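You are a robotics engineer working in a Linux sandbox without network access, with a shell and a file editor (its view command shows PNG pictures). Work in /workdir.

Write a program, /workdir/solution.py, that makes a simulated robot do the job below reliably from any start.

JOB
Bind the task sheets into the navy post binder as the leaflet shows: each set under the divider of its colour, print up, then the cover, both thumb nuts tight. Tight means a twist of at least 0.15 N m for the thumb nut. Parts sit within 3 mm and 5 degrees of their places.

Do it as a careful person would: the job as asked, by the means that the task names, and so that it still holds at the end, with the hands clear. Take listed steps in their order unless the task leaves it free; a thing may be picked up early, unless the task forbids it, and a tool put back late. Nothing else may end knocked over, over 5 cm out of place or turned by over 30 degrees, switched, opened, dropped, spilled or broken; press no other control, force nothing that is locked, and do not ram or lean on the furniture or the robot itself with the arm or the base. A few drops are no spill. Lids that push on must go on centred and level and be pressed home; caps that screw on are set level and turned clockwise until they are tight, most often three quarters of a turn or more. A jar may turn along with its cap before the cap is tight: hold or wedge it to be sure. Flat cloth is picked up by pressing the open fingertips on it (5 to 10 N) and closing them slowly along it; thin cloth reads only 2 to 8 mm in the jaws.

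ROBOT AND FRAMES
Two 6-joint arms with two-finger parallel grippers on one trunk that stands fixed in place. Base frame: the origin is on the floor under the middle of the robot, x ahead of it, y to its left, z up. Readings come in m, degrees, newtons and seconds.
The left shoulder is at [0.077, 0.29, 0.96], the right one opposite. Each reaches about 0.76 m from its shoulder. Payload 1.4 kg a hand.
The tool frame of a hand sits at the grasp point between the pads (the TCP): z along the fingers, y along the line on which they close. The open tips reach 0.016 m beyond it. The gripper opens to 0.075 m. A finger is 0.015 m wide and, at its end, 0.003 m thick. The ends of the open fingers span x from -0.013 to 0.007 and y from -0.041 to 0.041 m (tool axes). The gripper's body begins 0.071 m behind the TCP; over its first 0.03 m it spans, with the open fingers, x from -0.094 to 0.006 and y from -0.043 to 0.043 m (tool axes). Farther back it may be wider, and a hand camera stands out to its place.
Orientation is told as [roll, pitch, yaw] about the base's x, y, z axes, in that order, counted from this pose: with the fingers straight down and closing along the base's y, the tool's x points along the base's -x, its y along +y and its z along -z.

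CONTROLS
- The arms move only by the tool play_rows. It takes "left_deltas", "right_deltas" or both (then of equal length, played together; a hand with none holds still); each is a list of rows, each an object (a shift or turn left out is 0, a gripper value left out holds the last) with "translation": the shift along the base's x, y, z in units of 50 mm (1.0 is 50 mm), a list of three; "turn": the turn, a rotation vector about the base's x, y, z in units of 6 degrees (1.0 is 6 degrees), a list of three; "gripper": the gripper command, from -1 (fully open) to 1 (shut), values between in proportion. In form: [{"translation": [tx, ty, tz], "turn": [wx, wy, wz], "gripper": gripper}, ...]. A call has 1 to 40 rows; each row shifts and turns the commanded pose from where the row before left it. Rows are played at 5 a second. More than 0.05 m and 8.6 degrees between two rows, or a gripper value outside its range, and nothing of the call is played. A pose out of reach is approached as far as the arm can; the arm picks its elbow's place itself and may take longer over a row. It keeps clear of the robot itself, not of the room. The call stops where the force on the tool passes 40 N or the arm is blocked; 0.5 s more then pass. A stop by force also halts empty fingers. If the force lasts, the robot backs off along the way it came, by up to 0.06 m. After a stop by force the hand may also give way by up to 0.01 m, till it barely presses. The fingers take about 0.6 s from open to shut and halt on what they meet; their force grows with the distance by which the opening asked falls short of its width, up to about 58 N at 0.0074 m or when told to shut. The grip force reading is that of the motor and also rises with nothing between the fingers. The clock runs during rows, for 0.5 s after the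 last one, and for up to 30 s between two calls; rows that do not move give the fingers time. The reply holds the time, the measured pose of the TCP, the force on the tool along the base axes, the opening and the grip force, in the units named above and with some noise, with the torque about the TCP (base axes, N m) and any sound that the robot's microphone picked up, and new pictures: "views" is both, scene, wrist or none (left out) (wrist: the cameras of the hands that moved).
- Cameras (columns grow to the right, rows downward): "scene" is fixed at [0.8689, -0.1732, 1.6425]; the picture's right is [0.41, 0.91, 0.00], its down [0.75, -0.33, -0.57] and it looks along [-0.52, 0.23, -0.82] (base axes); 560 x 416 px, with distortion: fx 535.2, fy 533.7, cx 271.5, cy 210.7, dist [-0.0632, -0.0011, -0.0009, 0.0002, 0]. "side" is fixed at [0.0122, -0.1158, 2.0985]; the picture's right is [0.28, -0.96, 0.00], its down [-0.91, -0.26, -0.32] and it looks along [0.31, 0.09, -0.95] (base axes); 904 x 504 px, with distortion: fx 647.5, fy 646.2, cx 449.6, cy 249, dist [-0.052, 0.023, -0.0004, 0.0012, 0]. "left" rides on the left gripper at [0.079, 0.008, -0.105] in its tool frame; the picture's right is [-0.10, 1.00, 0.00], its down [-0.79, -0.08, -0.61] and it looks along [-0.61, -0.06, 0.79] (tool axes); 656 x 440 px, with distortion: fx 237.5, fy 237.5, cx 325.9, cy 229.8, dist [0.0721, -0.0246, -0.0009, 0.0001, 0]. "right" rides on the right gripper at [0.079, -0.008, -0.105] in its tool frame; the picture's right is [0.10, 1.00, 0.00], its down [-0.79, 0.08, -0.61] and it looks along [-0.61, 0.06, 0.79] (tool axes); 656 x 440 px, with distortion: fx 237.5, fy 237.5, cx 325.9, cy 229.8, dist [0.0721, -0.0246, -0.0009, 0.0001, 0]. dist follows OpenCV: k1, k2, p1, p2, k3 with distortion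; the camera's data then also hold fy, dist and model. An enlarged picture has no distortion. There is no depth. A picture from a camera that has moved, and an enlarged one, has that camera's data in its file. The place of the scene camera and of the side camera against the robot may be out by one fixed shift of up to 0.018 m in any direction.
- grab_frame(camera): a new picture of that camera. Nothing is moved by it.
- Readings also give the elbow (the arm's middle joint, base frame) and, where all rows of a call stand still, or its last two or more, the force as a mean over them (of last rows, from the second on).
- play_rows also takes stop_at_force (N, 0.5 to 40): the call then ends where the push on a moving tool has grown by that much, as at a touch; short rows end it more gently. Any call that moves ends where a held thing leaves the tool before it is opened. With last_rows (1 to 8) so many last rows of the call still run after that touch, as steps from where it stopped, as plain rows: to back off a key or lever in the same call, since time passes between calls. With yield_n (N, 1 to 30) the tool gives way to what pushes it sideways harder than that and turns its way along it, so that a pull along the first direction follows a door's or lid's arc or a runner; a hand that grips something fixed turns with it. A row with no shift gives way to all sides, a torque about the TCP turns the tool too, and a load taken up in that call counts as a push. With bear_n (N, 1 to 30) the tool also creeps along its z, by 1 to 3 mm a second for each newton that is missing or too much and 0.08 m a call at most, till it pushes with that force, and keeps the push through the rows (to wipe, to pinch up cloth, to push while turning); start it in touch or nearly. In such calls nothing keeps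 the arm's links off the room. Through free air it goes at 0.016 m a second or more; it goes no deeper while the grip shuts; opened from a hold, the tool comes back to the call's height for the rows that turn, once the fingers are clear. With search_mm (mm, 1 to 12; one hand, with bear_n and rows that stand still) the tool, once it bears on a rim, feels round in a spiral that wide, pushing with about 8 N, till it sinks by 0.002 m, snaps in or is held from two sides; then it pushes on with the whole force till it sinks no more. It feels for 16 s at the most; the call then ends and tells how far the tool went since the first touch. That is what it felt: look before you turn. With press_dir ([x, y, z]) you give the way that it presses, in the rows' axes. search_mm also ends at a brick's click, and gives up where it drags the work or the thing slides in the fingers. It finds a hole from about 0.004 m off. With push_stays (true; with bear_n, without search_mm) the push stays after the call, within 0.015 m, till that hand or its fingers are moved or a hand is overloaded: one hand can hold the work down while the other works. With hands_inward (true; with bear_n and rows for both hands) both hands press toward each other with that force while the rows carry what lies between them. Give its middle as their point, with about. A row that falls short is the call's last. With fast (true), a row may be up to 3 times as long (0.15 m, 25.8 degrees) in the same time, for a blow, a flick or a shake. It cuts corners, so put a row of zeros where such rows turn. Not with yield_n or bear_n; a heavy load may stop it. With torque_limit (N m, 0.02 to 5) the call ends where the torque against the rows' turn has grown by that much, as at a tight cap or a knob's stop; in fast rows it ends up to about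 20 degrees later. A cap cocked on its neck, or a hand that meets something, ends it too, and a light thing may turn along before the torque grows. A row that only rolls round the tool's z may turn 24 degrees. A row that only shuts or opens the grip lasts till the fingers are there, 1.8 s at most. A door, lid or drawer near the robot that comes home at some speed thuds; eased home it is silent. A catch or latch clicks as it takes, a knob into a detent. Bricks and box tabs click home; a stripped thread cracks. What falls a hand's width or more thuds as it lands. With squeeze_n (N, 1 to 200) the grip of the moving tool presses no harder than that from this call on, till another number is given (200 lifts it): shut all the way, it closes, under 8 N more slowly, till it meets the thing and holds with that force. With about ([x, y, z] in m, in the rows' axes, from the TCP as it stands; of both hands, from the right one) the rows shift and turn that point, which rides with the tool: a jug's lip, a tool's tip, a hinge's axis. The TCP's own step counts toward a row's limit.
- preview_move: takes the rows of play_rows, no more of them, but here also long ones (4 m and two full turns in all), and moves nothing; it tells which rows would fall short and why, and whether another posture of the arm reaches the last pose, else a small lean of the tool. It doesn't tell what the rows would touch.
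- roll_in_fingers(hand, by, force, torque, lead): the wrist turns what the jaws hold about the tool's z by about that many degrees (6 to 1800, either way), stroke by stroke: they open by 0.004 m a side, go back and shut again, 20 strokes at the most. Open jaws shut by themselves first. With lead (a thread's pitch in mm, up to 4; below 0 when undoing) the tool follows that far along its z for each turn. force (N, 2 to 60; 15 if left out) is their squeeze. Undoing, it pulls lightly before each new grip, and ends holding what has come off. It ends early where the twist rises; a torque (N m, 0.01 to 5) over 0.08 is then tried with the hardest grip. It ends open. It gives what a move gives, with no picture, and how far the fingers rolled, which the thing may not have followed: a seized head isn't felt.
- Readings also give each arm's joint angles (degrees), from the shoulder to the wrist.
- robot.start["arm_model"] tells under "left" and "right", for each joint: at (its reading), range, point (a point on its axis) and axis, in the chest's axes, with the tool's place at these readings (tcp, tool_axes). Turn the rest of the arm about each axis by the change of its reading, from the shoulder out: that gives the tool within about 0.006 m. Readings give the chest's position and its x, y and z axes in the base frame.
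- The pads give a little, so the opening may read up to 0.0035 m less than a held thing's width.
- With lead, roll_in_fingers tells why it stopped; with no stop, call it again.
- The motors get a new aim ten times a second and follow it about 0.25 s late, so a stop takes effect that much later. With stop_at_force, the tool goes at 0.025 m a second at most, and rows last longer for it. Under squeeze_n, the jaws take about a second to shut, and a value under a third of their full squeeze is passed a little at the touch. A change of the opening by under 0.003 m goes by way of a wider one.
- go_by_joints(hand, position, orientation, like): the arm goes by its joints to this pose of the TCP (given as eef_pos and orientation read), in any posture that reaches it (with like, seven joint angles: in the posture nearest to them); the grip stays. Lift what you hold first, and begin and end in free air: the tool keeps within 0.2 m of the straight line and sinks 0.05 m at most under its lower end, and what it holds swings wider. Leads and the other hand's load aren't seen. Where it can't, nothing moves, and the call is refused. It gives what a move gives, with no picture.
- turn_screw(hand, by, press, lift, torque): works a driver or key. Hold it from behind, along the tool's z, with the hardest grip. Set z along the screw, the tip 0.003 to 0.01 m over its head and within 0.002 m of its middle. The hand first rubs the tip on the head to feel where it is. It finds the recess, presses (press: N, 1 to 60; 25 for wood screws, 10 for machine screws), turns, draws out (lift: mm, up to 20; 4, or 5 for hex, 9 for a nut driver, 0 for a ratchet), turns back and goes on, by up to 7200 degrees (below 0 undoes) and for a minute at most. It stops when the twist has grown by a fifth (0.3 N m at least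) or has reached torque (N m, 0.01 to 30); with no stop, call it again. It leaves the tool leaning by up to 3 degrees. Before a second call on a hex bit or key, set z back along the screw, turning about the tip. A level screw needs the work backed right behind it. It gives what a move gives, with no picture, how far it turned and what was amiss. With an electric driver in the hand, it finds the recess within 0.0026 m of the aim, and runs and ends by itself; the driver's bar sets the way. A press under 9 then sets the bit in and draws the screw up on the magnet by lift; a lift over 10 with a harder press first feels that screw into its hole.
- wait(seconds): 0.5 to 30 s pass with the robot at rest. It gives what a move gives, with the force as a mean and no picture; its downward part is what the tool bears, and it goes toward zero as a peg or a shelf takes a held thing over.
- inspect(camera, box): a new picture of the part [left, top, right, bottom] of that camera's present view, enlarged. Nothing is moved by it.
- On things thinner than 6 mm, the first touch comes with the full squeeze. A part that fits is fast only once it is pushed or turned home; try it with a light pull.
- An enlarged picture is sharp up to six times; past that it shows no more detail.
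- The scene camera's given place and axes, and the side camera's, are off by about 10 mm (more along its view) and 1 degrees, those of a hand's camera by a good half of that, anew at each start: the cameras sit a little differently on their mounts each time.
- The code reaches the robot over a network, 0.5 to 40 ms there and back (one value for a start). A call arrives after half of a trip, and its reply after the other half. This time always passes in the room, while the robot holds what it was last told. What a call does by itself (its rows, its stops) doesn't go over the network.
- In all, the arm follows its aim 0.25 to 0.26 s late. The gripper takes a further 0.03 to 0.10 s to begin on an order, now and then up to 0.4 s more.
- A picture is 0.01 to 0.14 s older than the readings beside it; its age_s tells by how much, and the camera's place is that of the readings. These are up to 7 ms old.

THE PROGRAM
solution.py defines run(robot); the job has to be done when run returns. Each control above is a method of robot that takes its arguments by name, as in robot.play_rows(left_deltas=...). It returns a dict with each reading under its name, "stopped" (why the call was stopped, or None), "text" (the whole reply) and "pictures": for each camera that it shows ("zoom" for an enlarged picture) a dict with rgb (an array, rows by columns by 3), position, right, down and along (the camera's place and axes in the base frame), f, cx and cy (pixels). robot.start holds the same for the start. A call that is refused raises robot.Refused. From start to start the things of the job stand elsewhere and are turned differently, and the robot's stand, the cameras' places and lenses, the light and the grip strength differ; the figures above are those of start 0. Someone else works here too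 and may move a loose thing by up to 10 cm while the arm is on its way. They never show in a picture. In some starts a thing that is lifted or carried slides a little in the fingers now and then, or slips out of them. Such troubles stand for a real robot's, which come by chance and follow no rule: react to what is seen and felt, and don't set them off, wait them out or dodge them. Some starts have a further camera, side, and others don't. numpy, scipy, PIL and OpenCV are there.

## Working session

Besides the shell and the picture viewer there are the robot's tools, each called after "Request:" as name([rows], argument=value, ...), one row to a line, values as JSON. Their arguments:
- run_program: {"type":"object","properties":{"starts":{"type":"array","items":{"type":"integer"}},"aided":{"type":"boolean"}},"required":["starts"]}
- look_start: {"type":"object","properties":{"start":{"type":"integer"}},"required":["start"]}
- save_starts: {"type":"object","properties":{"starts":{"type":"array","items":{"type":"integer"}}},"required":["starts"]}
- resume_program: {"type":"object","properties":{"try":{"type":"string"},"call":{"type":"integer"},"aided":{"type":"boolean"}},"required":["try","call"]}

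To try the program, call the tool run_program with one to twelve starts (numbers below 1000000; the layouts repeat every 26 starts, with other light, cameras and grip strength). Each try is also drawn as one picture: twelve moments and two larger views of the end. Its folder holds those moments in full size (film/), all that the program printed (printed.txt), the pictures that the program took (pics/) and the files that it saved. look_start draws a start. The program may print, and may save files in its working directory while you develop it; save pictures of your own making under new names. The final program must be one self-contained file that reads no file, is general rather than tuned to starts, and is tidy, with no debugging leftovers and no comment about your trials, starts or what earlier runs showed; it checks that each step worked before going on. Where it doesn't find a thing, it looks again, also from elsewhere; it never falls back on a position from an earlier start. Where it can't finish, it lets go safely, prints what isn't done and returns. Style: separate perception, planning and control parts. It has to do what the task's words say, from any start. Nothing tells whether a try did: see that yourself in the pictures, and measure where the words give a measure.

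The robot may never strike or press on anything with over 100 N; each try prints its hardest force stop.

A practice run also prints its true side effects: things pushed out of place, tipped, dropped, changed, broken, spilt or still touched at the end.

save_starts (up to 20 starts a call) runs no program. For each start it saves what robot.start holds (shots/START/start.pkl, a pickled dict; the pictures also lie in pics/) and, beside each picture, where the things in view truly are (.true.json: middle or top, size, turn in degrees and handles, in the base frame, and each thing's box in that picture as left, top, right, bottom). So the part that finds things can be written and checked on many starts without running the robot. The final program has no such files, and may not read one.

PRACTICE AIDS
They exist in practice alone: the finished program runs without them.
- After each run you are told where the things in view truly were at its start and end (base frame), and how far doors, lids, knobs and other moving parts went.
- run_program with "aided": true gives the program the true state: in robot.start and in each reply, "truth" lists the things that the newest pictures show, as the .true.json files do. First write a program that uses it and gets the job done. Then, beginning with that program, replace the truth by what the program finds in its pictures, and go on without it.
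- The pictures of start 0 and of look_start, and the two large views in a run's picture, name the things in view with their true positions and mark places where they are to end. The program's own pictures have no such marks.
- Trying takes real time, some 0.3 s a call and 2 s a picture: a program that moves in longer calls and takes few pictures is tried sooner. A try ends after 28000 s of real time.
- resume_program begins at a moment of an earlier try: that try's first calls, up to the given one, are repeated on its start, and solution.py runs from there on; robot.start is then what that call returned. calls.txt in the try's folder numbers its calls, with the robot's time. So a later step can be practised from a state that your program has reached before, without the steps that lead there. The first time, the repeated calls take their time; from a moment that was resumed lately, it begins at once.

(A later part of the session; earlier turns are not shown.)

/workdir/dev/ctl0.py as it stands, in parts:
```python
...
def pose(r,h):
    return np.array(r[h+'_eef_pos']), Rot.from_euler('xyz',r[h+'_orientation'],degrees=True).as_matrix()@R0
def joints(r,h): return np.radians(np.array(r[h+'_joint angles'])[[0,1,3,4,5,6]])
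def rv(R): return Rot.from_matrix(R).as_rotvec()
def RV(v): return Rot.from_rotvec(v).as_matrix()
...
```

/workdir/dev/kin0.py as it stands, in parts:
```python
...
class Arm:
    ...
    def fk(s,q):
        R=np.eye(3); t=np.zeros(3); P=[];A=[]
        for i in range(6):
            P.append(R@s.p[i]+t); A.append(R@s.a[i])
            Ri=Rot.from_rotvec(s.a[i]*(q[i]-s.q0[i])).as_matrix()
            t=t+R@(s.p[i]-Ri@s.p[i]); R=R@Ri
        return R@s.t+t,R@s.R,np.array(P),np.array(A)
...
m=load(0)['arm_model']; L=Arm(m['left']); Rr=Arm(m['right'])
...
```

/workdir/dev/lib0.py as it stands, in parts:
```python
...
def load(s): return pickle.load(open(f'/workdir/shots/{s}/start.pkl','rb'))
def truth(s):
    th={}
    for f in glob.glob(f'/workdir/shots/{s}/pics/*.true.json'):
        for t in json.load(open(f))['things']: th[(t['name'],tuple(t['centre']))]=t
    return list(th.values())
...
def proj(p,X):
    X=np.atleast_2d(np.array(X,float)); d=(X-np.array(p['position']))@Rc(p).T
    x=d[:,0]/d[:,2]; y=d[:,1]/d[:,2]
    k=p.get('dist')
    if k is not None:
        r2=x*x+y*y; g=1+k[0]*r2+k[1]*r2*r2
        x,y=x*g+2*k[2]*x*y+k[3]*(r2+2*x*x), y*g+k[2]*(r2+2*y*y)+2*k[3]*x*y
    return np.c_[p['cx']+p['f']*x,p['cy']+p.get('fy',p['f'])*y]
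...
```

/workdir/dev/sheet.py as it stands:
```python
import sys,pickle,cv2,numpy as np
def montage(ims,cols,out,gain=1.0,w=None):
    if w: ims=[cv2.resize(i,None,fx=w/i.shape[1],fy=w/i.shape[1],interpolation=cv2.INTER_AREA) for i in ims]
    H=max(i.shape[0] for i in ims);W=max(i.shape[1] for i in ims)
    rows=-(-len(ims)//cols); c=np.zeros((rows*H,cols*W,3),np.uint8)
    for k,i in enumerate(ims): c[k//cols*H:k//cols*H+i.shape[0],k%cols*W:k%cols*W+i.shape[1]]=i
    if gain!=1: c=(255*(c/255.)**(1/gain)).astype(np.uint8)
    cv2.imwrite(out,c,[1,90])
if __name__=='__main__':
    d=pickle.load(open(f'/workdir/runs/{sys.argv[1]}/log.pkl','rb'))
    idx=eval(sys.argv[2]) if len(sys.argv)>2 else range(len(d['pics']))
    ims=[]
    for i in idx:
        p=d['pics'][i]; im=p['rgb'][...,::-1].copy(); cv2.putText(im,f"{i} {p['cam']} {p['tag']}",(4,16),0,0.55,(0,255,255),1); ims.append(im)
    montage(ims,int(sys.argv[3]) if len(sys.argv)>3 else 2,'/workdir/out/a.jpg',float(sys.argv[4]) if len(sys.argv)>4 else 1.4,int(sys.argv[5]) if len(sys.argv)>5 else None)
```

View /workdir/out/a.jpg

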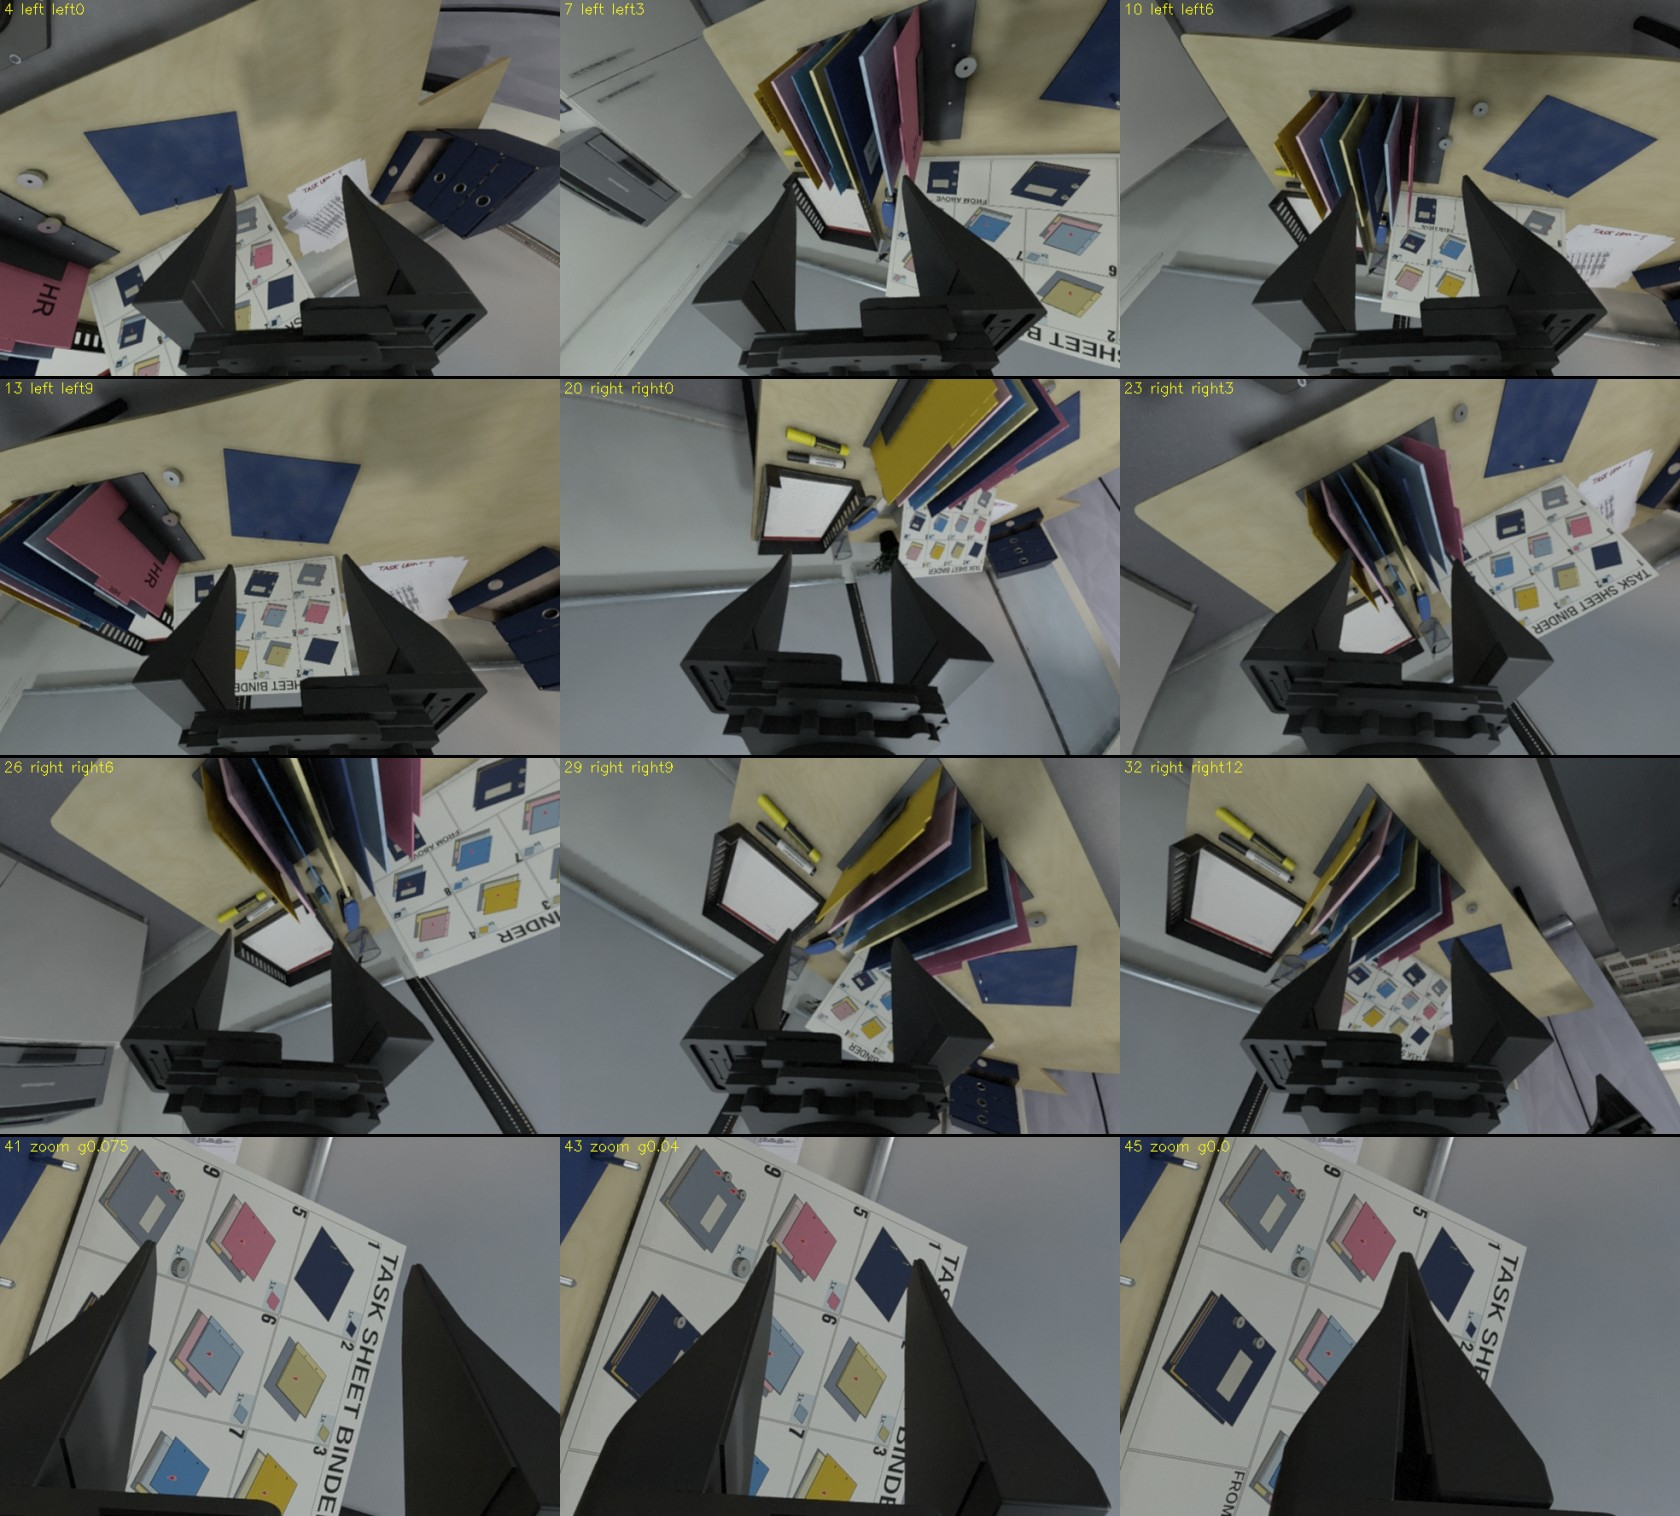

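```bash
cd /workdir/dev; cat > sfm.py <<'E'
from ctl0 import *
import sys
from scipy.optimize import least_squares
def norm_pts(p,uv):
    K=np.array([[p['f'],0,p['cx']],[0,p.get('fy',p['f']),p['cy']],[0,0,1]])
    x=cv2.undistortPoints(uv.reshape(-1,1,2).astype(np.float64),K,np.array(p['dist'],float)).reshape(-1,2)
    x=np.c_[x,np.ones(len(x))]; return x/np.linalg.norm(x,axis=1)[:,None]
def prep(run):
    d=pickle.load(open(f'/workdir/runs/{run}/log.pkl','rb'))
    P=[p for p in d['pics'] if p['cam']!='zoom' and not p['tag'].startswith('g')]
    masks={}
    for h in ('left','right'):
        g=np.array([p['rgb'].mean(2) for p in P if p['cam']==h]); m=(np.percentile(g,85,axis=0)<75).astype(np.uint8)
        masks[h]=255*(1-cv2.dilate(m,np.ones((17,17),np.uint8)))
    sift=cv2.SIFT_create(contrastThreshold=0.012)
    F=[]
    for p in P:
        g=cv2.createCLAHE(2.0,(4,4)).apply(cv2.cvtColor(p['rgb'],cv2.COLOR_RGB2GRAY))
        k,de=sift.detectAndCompute(g,masks.get(p['cam']))
        F.append((norm_pts(p,np.array([x.pt for x in k])-0.25),de))
    M=[];bf=cv2.BFMatcher()
    for i in range(len(P)):
        for j in range(i):
            mm=[a for a,b in bf.knnMatch(F[i][1],F[j][1],k=2) if a.distance<0.75*b.distance]
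            if len(mm)<15: continue
            a=F[i][0][[m.queryIdx for m in mm]]; b=F[j][0][[m.trainIdx for m in mm]]
            E,inl=cv2.findEssentialMat(a[:,:2]/a[:,2:],b[:,:2]/b[:,2:],np.eye(3),cv2.RANSAC,0.999,0.005)
            if inl is None or inl.sum()<12: continue
            k=np.flatnonzero(inl); k=k[np.linspace(0,len(k)-1,min(len(k),50)).astype(int)]
            M.append((i,j,a[k],b[k]))
    pickle.dump((d['start']['arm_model'],[{k:v for k,v in p.items() if k!='rgb'} for p in P],M,d['log']),open(f'/workdir/out/sfm_{run}.pkl','wb'))
if __name__=='__main__':
    for r in sys.argv[1:]: prep(r)
E
cat > sfm2.py <<'E'
from sfm import *
np.set_printoptions(linewidth=200,suppress=True,precision=2)
def grav(a,q):
    t,R,P,A=a.fk(q); body=t-0.11*R[:,2]-0.044*R[:,0]
    ms=[(1.4,(P[1]+P[2])/2,2),(1.0,(P[2]+P[3])/2,3),(0.45,P[4],4),(0.4,P[5],5),(0.7,body,6)]
    return np.array([sum(np.cross(c-P[i],[0,0,-9.81*m])@A[i] for m,c,k in ms if k>i) for i in range(6)])
for run in sys.argv[1:]:
    am,P,M,log=pickle.load(open(f'/workdir/out/sfm_{run}.pkl','rb'))
    arms={h:Arm(am[h]) for h in am}
    I=np.concatenate([[m[0]]*len(m[2]) for m in M]);J=np.concatenate([[m[1]]*len(m[2]) for m in M]);A=np.vstack([m[2] for m in M]);B=np.vstack([m[3] for m in M])
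    for p in P:
        p['R']=Rot.from_matrix(Rc(p).T).as_matrix(); p['p']=np.array(p['position'])
        if p['cam'] in arms:
            a=arms[p['cam']]; p['q']=joints(p['r'],p['cam']); t,R,p['P'],p['A']=a.fk(p['q']); p['g']=grav(a,p['q'])
    def epi(C,R):
        a=np.einsum('nij,nj->ni',R[I],A); b=np.einsum('nij,nj->ni',R[J],B); t=C[I]-C[J]
        ta=np.cross(t,a); tb=np.cross(t,b)
        return (ta*b).sum(1)/np.sqrt((ta**2).sum(1)+(tb**2).sum(1))*237
    def poses(x,mode):
        C=[];Rs=[]
        for n,p in enumerate(P):
            c,R=p['p'],p['R']
            if p['cam'] in arms:
                y=x[:24] if p['cam']=='left' else x[24:48]
                dq=y[:6]*0.03+(y[12:18]*0.01*p['g'] if mode>0 else 0)+(y[18:24]*0.005*np.tanh(p['g']/0.1) if mode>1 else 0)
                c=c+R@y[6:9]*0.005; R=R@RV(y[9:12]*0.01)
                for i in range(5,-1,-1):
                    Ri=RV(p['A'][i]*dq[i]); c=p['P'][i]+Ri@(c-p['P'][i]); R=Ri@R
            else:
                y=x[48:54] if p['cam']=='scene' else x[54:60]
                c=c+y[:3]*0.012; R=RV(y[3:]*0.015)@R
            C.append(c);Rs.append(R)
        return np.array(C),np.array(Rs)
    print(run,len(P),len(M),len(A))
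    x=np.zeros(60)
    for mode in (0,1,2):
        for sc in ((8,2,0.5) if mode==0 else (0.5,)):
            f=lambda x:np.r_[(lambda e:np.sign(e)*np.sqrt(np.log1p((e/sc)**2)))(epi(*poses(x,mode))),x]
            x=least_squares(f,x,max_nfev=15).x
        e=epi(*poses(x,mode)); print('mode',mode,'median',np.median(np.abs(e)).round(3),'inl',(np.abs(e)<1).mean().round(3))
        for h,y in (('L',x[:24]),('R',x[24:48])): print('  ',h,'off',np.degrees(y[:6]*0.03),'mount',y[6:9]*5,np.degrees(y[9:12]*0.01),'comp deg/Nm',np.degrees(y[12:18]*0.01),'bl',np.degrees(y[18:]*0.005))
    C,R=poses(x,2)
    print('pos err mm',np.array([np.linalg.norm(C[i]-p['p'])*1e3 for i,p in enumerate(P)]).round(0)); print('ang',np.array([np.degrees(np.linalg.norm(rv(R[i]@p['R'].T))) for i,p in enumerate(P)]).round(1))
    from scipy.sparse import lil_matrix
    n=len(P); S=lil_matrix((len(A)+6*n,6*n))
    for k in range(6): S[np.arange(len(A)),I*6+k]=1; S[np.arange(len(A)),J*6+k]=1
    S[len(A)+np.arange(6*n),np.arange(6*n)]=1
    fp=lambda z:(C+z.reshape(-1,6)[:,:3]*0.003,Rot.from_rotvec(z.reshape(-1,6)[:,3:]*0.01).as_matrix()@R)
    z=least_squares(lambda z:np.r_[(lambda e:np.sign(e)*np.sqrt(np.log1p((e/0.5)**2)))(epi(*fp(z))),z],np.zeros(6*n),jac_sparsity=S,max_nfev=30).x
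    e=epi(*fp(z)); print('free median',np.median(np.abs(e)).round(3),(np.abs(e)<1).mean().round(3)); z=z.reshape(-1,6)
    print('resid mm',np.linalg.norm(z[:,:3],axis=1)*3); print('resid deg',np.degrees(np.linalg.norm(z[:,3:],axis=1)*0.01))
    pickle.dump(fp(z.ravel()),open(f'/workdir/out/sfmres_{run}.pkl','wb'))
E
time python3 sfm.py 006_start2 006_start7 006_start13; time python3 sfm2.py 006_start2 006_start7 006_start13
```

```text
Still running in the background as job /tmp/bash_jobs.1000/9559597cd398 (pid 1471).
real	6m47.776s
user	7m46.969s
sys	0m2.066s
```

```bash
cat /tmp/bash_jobs.1000/9559597cd398/stdout /tmp/bash_jobs.1000/9559597cd398/stderr; cat /tmp/bash_jobs.1000/9559597cd398/rc; ls /workdir/out; ps aux | grep python | head
```

```text
006_start2 40 674 19242
mode 0 median 0.443 inl 0.692
   L off [ 0.43  1.1  -0.78  0.71 -0.38  0.37] mount [ 2.54  9.5  -1.56] [ 0.01  0.11 -1.2 ] comp deg/Nm [-0. -0. -0.  0. -0.  0.] bl [-0. -0. -0. -0. -0. -0.]
   R off [-0.59  1.32 -1.06  3.29  0.72  0.68] mount [  0.35   4.2  -13.77] [-0.34 -0.25  0.13] comp deg/Nm [-0.  0.  0.  0.  0. -0.] bl [ 0.  0. -0. -0.  0.  0.]
mode 1 median 0.374 inl 0.706
   L off [ 0.32  0.04 -2.35  1.49 -0.41  0.89] mount [2.03 6.87 3.32] [ 0.02 -0.06 -0.73] comp deg/Nm [ 0.    0.06  0.28 -0.    1.34 -0.03] bl [ 0. -0.  0. -0. -0.  0.]
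   R off [-0.38 -0.    0.11  2.56  0.61  0.53] mount [ 0.62  3.2  -9.58] [-0.35 -0.31  0.18] comp deg/Nm [ 0.    0.04 -0.    0.49  1.36  0.01] bl [ 0.  0. -0.  0.  0.  0.]
mode 2 median 0.363 inl 0.707
   L off [ 0.33  0.1  -2.73  2.04 -0.39  1.18] mount [2.53 6.33 2.79] [ 0.01 -0.24 -0.48] comp deg/Nm [ 0.    0.06  0.33 -0.11  0.07 -0.03] bl [-0.    0.   -0.08 -0.4   0.24 -0.07]
   R off [-0.35 -0.24  0.35  2.07  0.64  0.64] mount [ 0.36  3.05 -9.49] [-0.36 -0.24  0.11] comp deg/Nm [ 0.    0.05 -0.02  0.51  0.26  0.01] bl [-0.   -0.01  0.01  0.5   0.19  0.02]
pos err mm [49. 18.  8. 29.  9.  8.  8.  7.  9.  7.  8.  9.  9.  9.  8.  9.  9.  9.  8.  9. 20. 17. 20. 11. 19. 11. 12. 17. 12. 17. 18. 18. 17. 20.  8. 17. 15. 15. 16. 16.]
ang [4.3 2.9 1.7 1.3 1.9 2.  1.5 2.  1.8 1.7 1.6 1.9 2.  1.9 1.4 2.2 1.9 1.2 2.2 1.8 3.8 3.2 3.9 3.8 3.4 3.1 3.5 3.5 3.4 3.  3.9 3.1 3.2 3.4 3.6 3.1 4.  4.  3.9 4.2]
free median 0.219 0.727
resid mm [2.99 5.19 3.36 0.98 4.93 1.84 1.72 1.36 4.24 1.7  1.42 7.03 1.43 2.37 0.84 2.79 1.9  3.25 8.58 4.35 2.52 2.54 3.11 3.47 1.01 2.12 3.12 2.16 1.55 2.21 2.55 0.82 0.52 1.36 1.04 1.65 0.8  3.22 1.21
 3.38]
resid deg [0.65 0.4  0.42 0.13 0.67 0.32 0.24 0.11 0.44 0.32 0.22 0.81 0.18 0.28 0.18 0.38 0.28 0.59 0.93 0.44 0.11 0.2  0.19 0.32 0.25 0.08 0.48 0.35 0.27 0.42 0.25 0.24 0.16 0.18 0.1  0.11 0.31 0.46 0.34
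 0.53]
006_start7 40 712 22685
mode 0 median 0.524 inl 0.655
   L off [-1.25  0.81  0.3   2.1   0.06 -1.93] mount [-0.24 -2.18  8.81] [ 0.56  0.33 -0.75] comp deg/Nm [-0. -0. -0.  0.  0.  0.] bl [-0.  0.  0.  0. -0.  0.]
   R off [ 0.5   0.99 -0.7   0.18 -1.62  4.24] mount [ 6.51  0.7  -6.49] [ 0.03  0.2  -0.02] comp deg/Nm [ 0. -0. -0.  0.  0.  0.] bl [ 0. -0. -0. -0.  0.  0.]
mode 1 median 0.433 inl 0.677
   L off [-1.24 -0.26  1.91  1.56  0.01 -2.17] mount [-1.12 -5.93 15.55] [ 0.46  0.45 -0.86] comp deg/Nm [-0.    0.06 -0.17  0.91  1.64  0.01] bl [-0. -0.  0. -0. -0.  0.]
   R off [ 0.58 -0.37  1.12 -0.86 -1.65  3.98] mount [ 6.59 -1.01 -1.81] [0.06 0.07 0.2 ] comp deg/Nm [-0.    0.06 -0.05  0.49  1.21 -0.02] bl [ 0.  0.  0.  0.  0. -0.]
mode 2 median 0.426 inl 0.679
   L off [-1.25 -0.2   1.64  1.03  0.02 -2.2 ] mount [-1.26 -5.93 15.07] [ 0.47  0.47 -0.88] comp deg/Nm [ 0.    0.05 -0.13  0.82  0.85  0.01] bl [-0.   -0.    0.04  0.56  0.14  0.03]
   R off [ 0.6  -0.54  1.32 -1.34 -1.6   3.94] mount [ 6.41 -1.28 -1.52] [0.06 0.07 0.25] comp deg/Nm [ 0.    0.06 -0.07  0.55 -0.52 -0.02] bl [ 0.   -0.01  0.04  0.41  0.29 -0.05]
pos err mm [13. 19. 18. 24. 17. 16. 17. 16. 14. 20. 19. 17. 13. 15. 21. 14. 15. 22. 13. 16. 18. 18. 21. 16. 20. 16. 17. 20. 16. 21. 20. 19. 20. 19. 16. 19. 13. 14. 14. 14.]
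ang [2.4 3.9 3.3 1.2 4.  3.5 3.1 3.3 3.8 3.9 3.3 3.5 3.6 3.4 3.7 3.1 3.8 4.  3.8 3.7 4.3 4.  4.5 4.  4.1 4.  4.1 4.2 3.9 4.1 4.4 4.  4.1 4.1 4.  4.1 4.3 4.3 4.2 4.4]
free median 0.249 0.702
resid mm [ 0.52  8.99  2.01  0.77  2.34  1.64  2.01  4.39  3.78  0.41  1.34  2.03  0.25  0.52  2.44  3.02  2.45  1.45  3.22  1.01  7.61  7.1   1.73  7.19  2.13 14.41  8.88  1.34  7.82  4.09  1.4   4.71  2.59
  5.31  2.15  1.12  1.91  2.87  0.85  3.21]
resid deg [0.14 0.72 0.26 0.14 0.35 0.11 0.31 0.53 0.41 0.17 0.38 0.34 0.19 0.05 0.3  0.36 0.38 0.33 0.54 0.28 1.06 0.75 0.17 0.89 0.29 1.63 1.31 0.35 0.96 0.54 0.15 0.65 0.32 0.65 0.4  0.16 0.41 0.28 0.29
 0.33]
006_start13 40 641 20713
mode 0 median 0.548 inl 0.68
   L off [ 2.01  0.79 -0.24 -2.18  0.64 -2.9 ] mount [-4.2  -0.32 -3.43] [-0.48  0.08 -0.37] comp deg/Nm [ 0.  0.  0.  0. -0. -0.] bl [-0.  0.  0.  0.  0.  0.]
   R off [-1.67  1.39 -1.27  2.68  0.52 -0.53] mount [ -1.12  -0.46 -10.43] [-0.01 -0.34  0.31] comp deg/Nm [ 0.  0.  0. -0. -0.  0.] bl [-0.  0. -0. -0.  0.  0.]
mode 1 median 0.471 inl 0.707
   L off [ 1.69 -0.2  -0.57 -1.95  0.64 -2.73] mount [-4.82 -4.11  1.6 ] [-0.48  0.07 -0.24] comp deg/Nm [-0.    0.06  0.15  0.09  1.52 -0.03] bl [-0. -0. -0. -0.  0. -0.]
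   R off [-1.3   0.51  0.15  1.6   0.47 -0.11] mount [-2.88 -2.25 -4.16] [ 0.06 -0.03 -0.07] comp deg/Nm [-0.    0.03 -0.07  0.83  1.74 -0.  ] bl [0. 0. 0. 0. 0. 0.]
mode 2 median 0.451 inl 0.713
   L off [ 1.63 -0.01 -1.44 -0.34  0.65 -2.57] mount [-5.   -4.16  0.15] [-0.44  0.01 -0.04] comp deg/Nm [ 0.    0.05  0.23 -0.05 -0.64 -0.03] bl [ 0.   -0.   -0.04 -1.22  0.38 -0.06]
   R off [-1.22  0.2   0.38  1.68  0.48 -0.11] mount [-2.61 -2.62 -4.16] [ 0.   -0.06 -0.03] comp deg/Nm [-0.    0.03 -0.09  0.85  0.32 -0.01] bl [ 0.    0.01  0.01 -0.06  0.25 -0.01]
pos err mm [24. 12.  7. 30.  8. 10.  7. 11.  6. 11. 10.  8.  7.  7.  9. 10.  7.  9.  9.  7. 14. 12. 17.  8. 15.  6.  9. 15.  6. 14. 16. 14. 13. 14.  8. 12. 19. 19. 20. 20.]
ang [1.3 2.4 4.6 2.3 4.2 4.5 4.7 4.7 4.4 4.3 4.6 4.5 4.5 4.6 4.2 4.7 4.4 3.8 4.3 4.3 3.1 2.8 3.4 3.  3.  2.5 2.9 3.3 2.6 2.9 3.5 2.7 2.8 3.  2.9 2.8 3.8 3.9 3.9 3.9]
free median 0.21 0.755
resid mm [0.35 8.88 1.96 4.1  2.77 2.49 5.43 6.27 2.82 3.44 5.22 6.7  4.46 1.47 4.15 1.83 1.95 3.43 4.63 2.1  3.21 3.74 2.14 3.56 2.06 2.4  2.28 2.84 3.14 4.03 1.56 5.04 2.2  2.35 3.62 4.14 1.44 3.28 2.01
 2.67]
resid deg [0.11 0.86 0.25 0.19 0.49 0.27 0.61 0.74 0.07 0.28 0.27 0.83 0.53 0.16 0.29 0.45 0.23 0.63 0.63 0.26 0.29 0.35 0.37 0.33 0.19 0.23 0.49 0.5  0.46 0.77 0.29 0.51 0.14 0.22 0.45 0.33 0.36 0.28 0.52
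 0.31]

real	6m47.776s
user	7m46.969s
sys	0m2.066s

real	3m14.955s
user	4m10.662s
sys	0m0.903s
0
a.jpg
mos_scene0.jpg
mos_scene1.jpg
mos_scene2.jpg
mos_side0.jpg
mos_side1.jpg
mos_side2.jpg
sfm_006_start13.pkl
sfm_006_start2.pkl
sfm_006_start7.pkl
sfmres_006_start13.pkl
sfmres_006_start2.pkl
sfmres_006_start7.pkl
agent     1610  0.0  0.0   4320  2704 ?        S    08:46   0:00 grep python
```

```bash
cd /workdir/dev; df -h /workdir | tail -1; cat > t.py <<'E'
from ctl0 import *
d=pickle.load(open('/workdir/runs/006_start13/log.pkl','rb'))
ims=[]
for i in (41,43):
    p=d['pics'][i]; im=(255*(p['rgb'][...,::-1]/255.)**0.5).astype(np.uint8); im=cv2.resize(im,None,fx=1.4,fy=1.4,interpolation=cv2.INTER_CUBIC)
    for x in range(0,656,50): cv2.line(im,(int(x*1.4),0),(int(x*1.4),8),(0,0,255),1); cv2.putText(im,str(x),(int(x*1.4),20),0,0.4,(0,0,255))
    for y in range(0,440,50): cv2.line(im,(0,int(y*1.4)),(8,int(y*1.4)),(0,0,255),1); cv2.putText(im,str(y),(10,int(y*1.4)+4),0,0.4,(0,0,255))
    ims.append(im); print(p['f'],p['cx'],p['cy'],p['r']['right_opening'])
cv2.imwrite('/workdir/out/a.jpg',np.hstack(ims),[1,92])
# FK check + nominal mount
for run in ('006_start13','006_start2'):
  d=pickle.load(open(f'/workdir/runs/{run}/log.pkl','rb')); am=d['start']['arm_model']
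  for h in am:
    a=Arm(am[h]); E=[];M=[]
    for p in d['pics']:
        if p['cam']==h:
            t,R=pose(p['r'],h); t2,R2=a.fk(joints(p['r'],h))[:2]; E.append(np.r_[(t-t2)*1e3,np.degrees(rv(R@R2.T))]); M.append(np.r_[R.T@(p['position']-t)*1e3,np.degrees(rv(R.T@Rc(p).T))])
    print(h,np.mean(E,0).round(2),np.std(E,0).round(2),np.mean(M,0).round(2),np.std(M,0).round(2))
# slot order
for s in range(26):
    so=T(s,'desk sorter')[0]; c=np.array(so['centre']); a=np.radians(so['yaw']+90); R=RV([0,0,a])
    o=sorted([((R.T@(np.array(t['centre'])-c))[:2]*1e3).round(0).tolist()[::-1]+[t['name'][:9]] for t in truth(s) if 'divider' in t['name'] or 'set' in t['name'] or 'cover' in t['name']])
    if s==0: ref=[x[2] for x in o]
    if s<1 or [x[2] for x in o]!=ref or np.abs([x[1] for x in o]).max()>1: print(s,o)
E
python3 t.py
```

```text
/dev/vda        252G  1.7G   80G   3% /
591.5 318.3 196.9 0.0749
591.5 318.3 196.9 0.04
left [-0.01 -0.03  0.03 -0.01 -0.01 -0.01] [0.17 0.21 0.15 0.04 0.05 0.05] [  78.38    8.7  -104.18  -28.49  -31.4    91.75] [0.46 0.61 0.31 0.04 0.03 0.04]
right [ 0.11  0.07  0.07  0.02 -0.01  0.01] [0.28 0.17 0.31 0.04 0.04 0.05] [  79.     -8.19 -105.64  -30.6   -27.74   81.08] [0.58 0.6  0.23 0.04 0.05 0.03]
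left [ 0.01  0.05  0.04  0.02 -0.02  0.01] [0.24 0.21 0.22 0.04 0.06 0.04] [  80.42    7.35 -104.83  -28.46  -31.34   91.72] [0.27 0.62 0.29 0.03 0.04 0.02]
right [ 0.06 -0.    0.07  0.01 -0.01 -0.02] [0.25 0.19 0.31 0.06 0.04 0.04] [  78.82   -7.07 -104.7   -30.57  -27.67   81.07] [0.71 0.39 0.6  0.06 0.05 0.03]
0 [[-115.0, 0.0, 'yellow di'], [-85.0, 0.0, 'pink task'], [-53.0, 0.0, 'blue divi'], [-23.0, 0.0, 'yellow ta'], [8.0, 0.0, 'navy bind'], [39.0, 0.0, 'blue task'], [71.0, 0.0, 'pink divi']]
```

View /workdir/out/a.jpg

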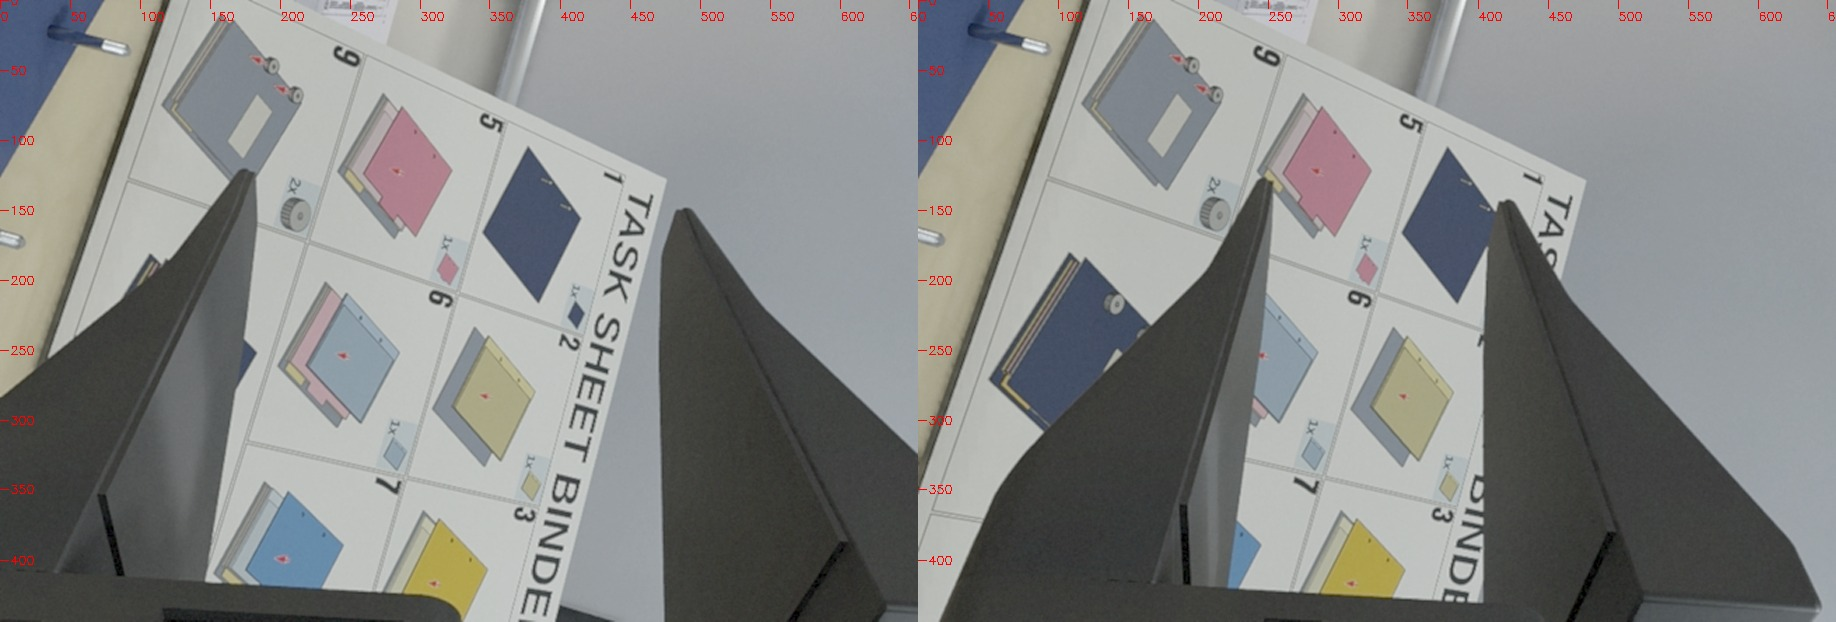

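```bash
cd /workdir/dev; cat > t.py <<'E'
from ctl0 import *
np.set_printoptions(linewidth=200,suppress=True,precision=2)
d=pickle.load(open('/workdir/runs/006_start13/log.pkl','rb'))
p=d['pics'][41]; t,R=pose(p['r'],'right'); M=R.T@Rc(p).T; c=R.T@(p['position']-t)
def ray(u,v): return M@np.array([(u-p['cx'])/p['f'],(v-p['cy'])/p['f'],1])
pts={'Ltip':(-1,(175,121),(249,128)),'Rtip':(1,(489,149),(420,143)),'Lbend':(-1,(112,195),(206,197)),'Rbend':(1,(541,216),(468,214)),'Ljun':(-1,(73,353),(189,360)),'Rjun':(1,(603,386),(495,380)),'Rbase':(1,(631,432),(517,423))}
for k,(s,a,b) in pts.items():
    A=np.c_[ray(*a),-ray(*b)]; l=np.linalg.lstsq(A,np.array([0,s*0.01745,0]),rcond=None)[0]; X=c+l[1]*ray(*b); print(k,X*1e3, 'y from inner',abs(X[1])*1e3-20)
# colour stats
def samp(p,X):
    u=proj(p,X)[0]; 
    if not(2<u[0]<p['rgb'].shape[1]-2 and 2<u[1]<p['rgb'].shape[0]-2): return None
    return p['rgb'][int(u[1])-2:int(u[1])+3,int(u[0])-2:int(u[0])+3].reshape(-1,3).mean(0)
ims=[]
for s in range(26):
    d=load(s); im=d['pictures']['left']['rgb'][60:300,0:520,::-1].copy(); cv2.putText(im,str(s),(4,16),0,0.6,(0,255,255),2); ims.append(cv2.resize(im,None,fx=0.72,fy=0.72,interpolation=cv2.INTER_AREA))
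from sheet import montage
montage(ims[:25],5,'/workdir/out/a.jpg')
E
python3 t.py
```

```text
Ltip [  3.99 -16.86  15.41] y from inner -3.1440006087453014
Rtip [ 2.29 25.14 17.84] y from inner 5.141415898688429
Lbend [  8.26 -22.04 -17.58] y from inner 2.0422669388303447
Rbend [-5.19 35.6   0.48] y from inner 15.60364362473478
Ljun [  1.46 -20.02 -49.45] y from inner 0.021629500812402114
Rjun [  2.31  27.54 -50.42] y from inner 7.541272421893797
Rbase [  1.64  29.4  -57.25] y from inner 9.402503881457612
```

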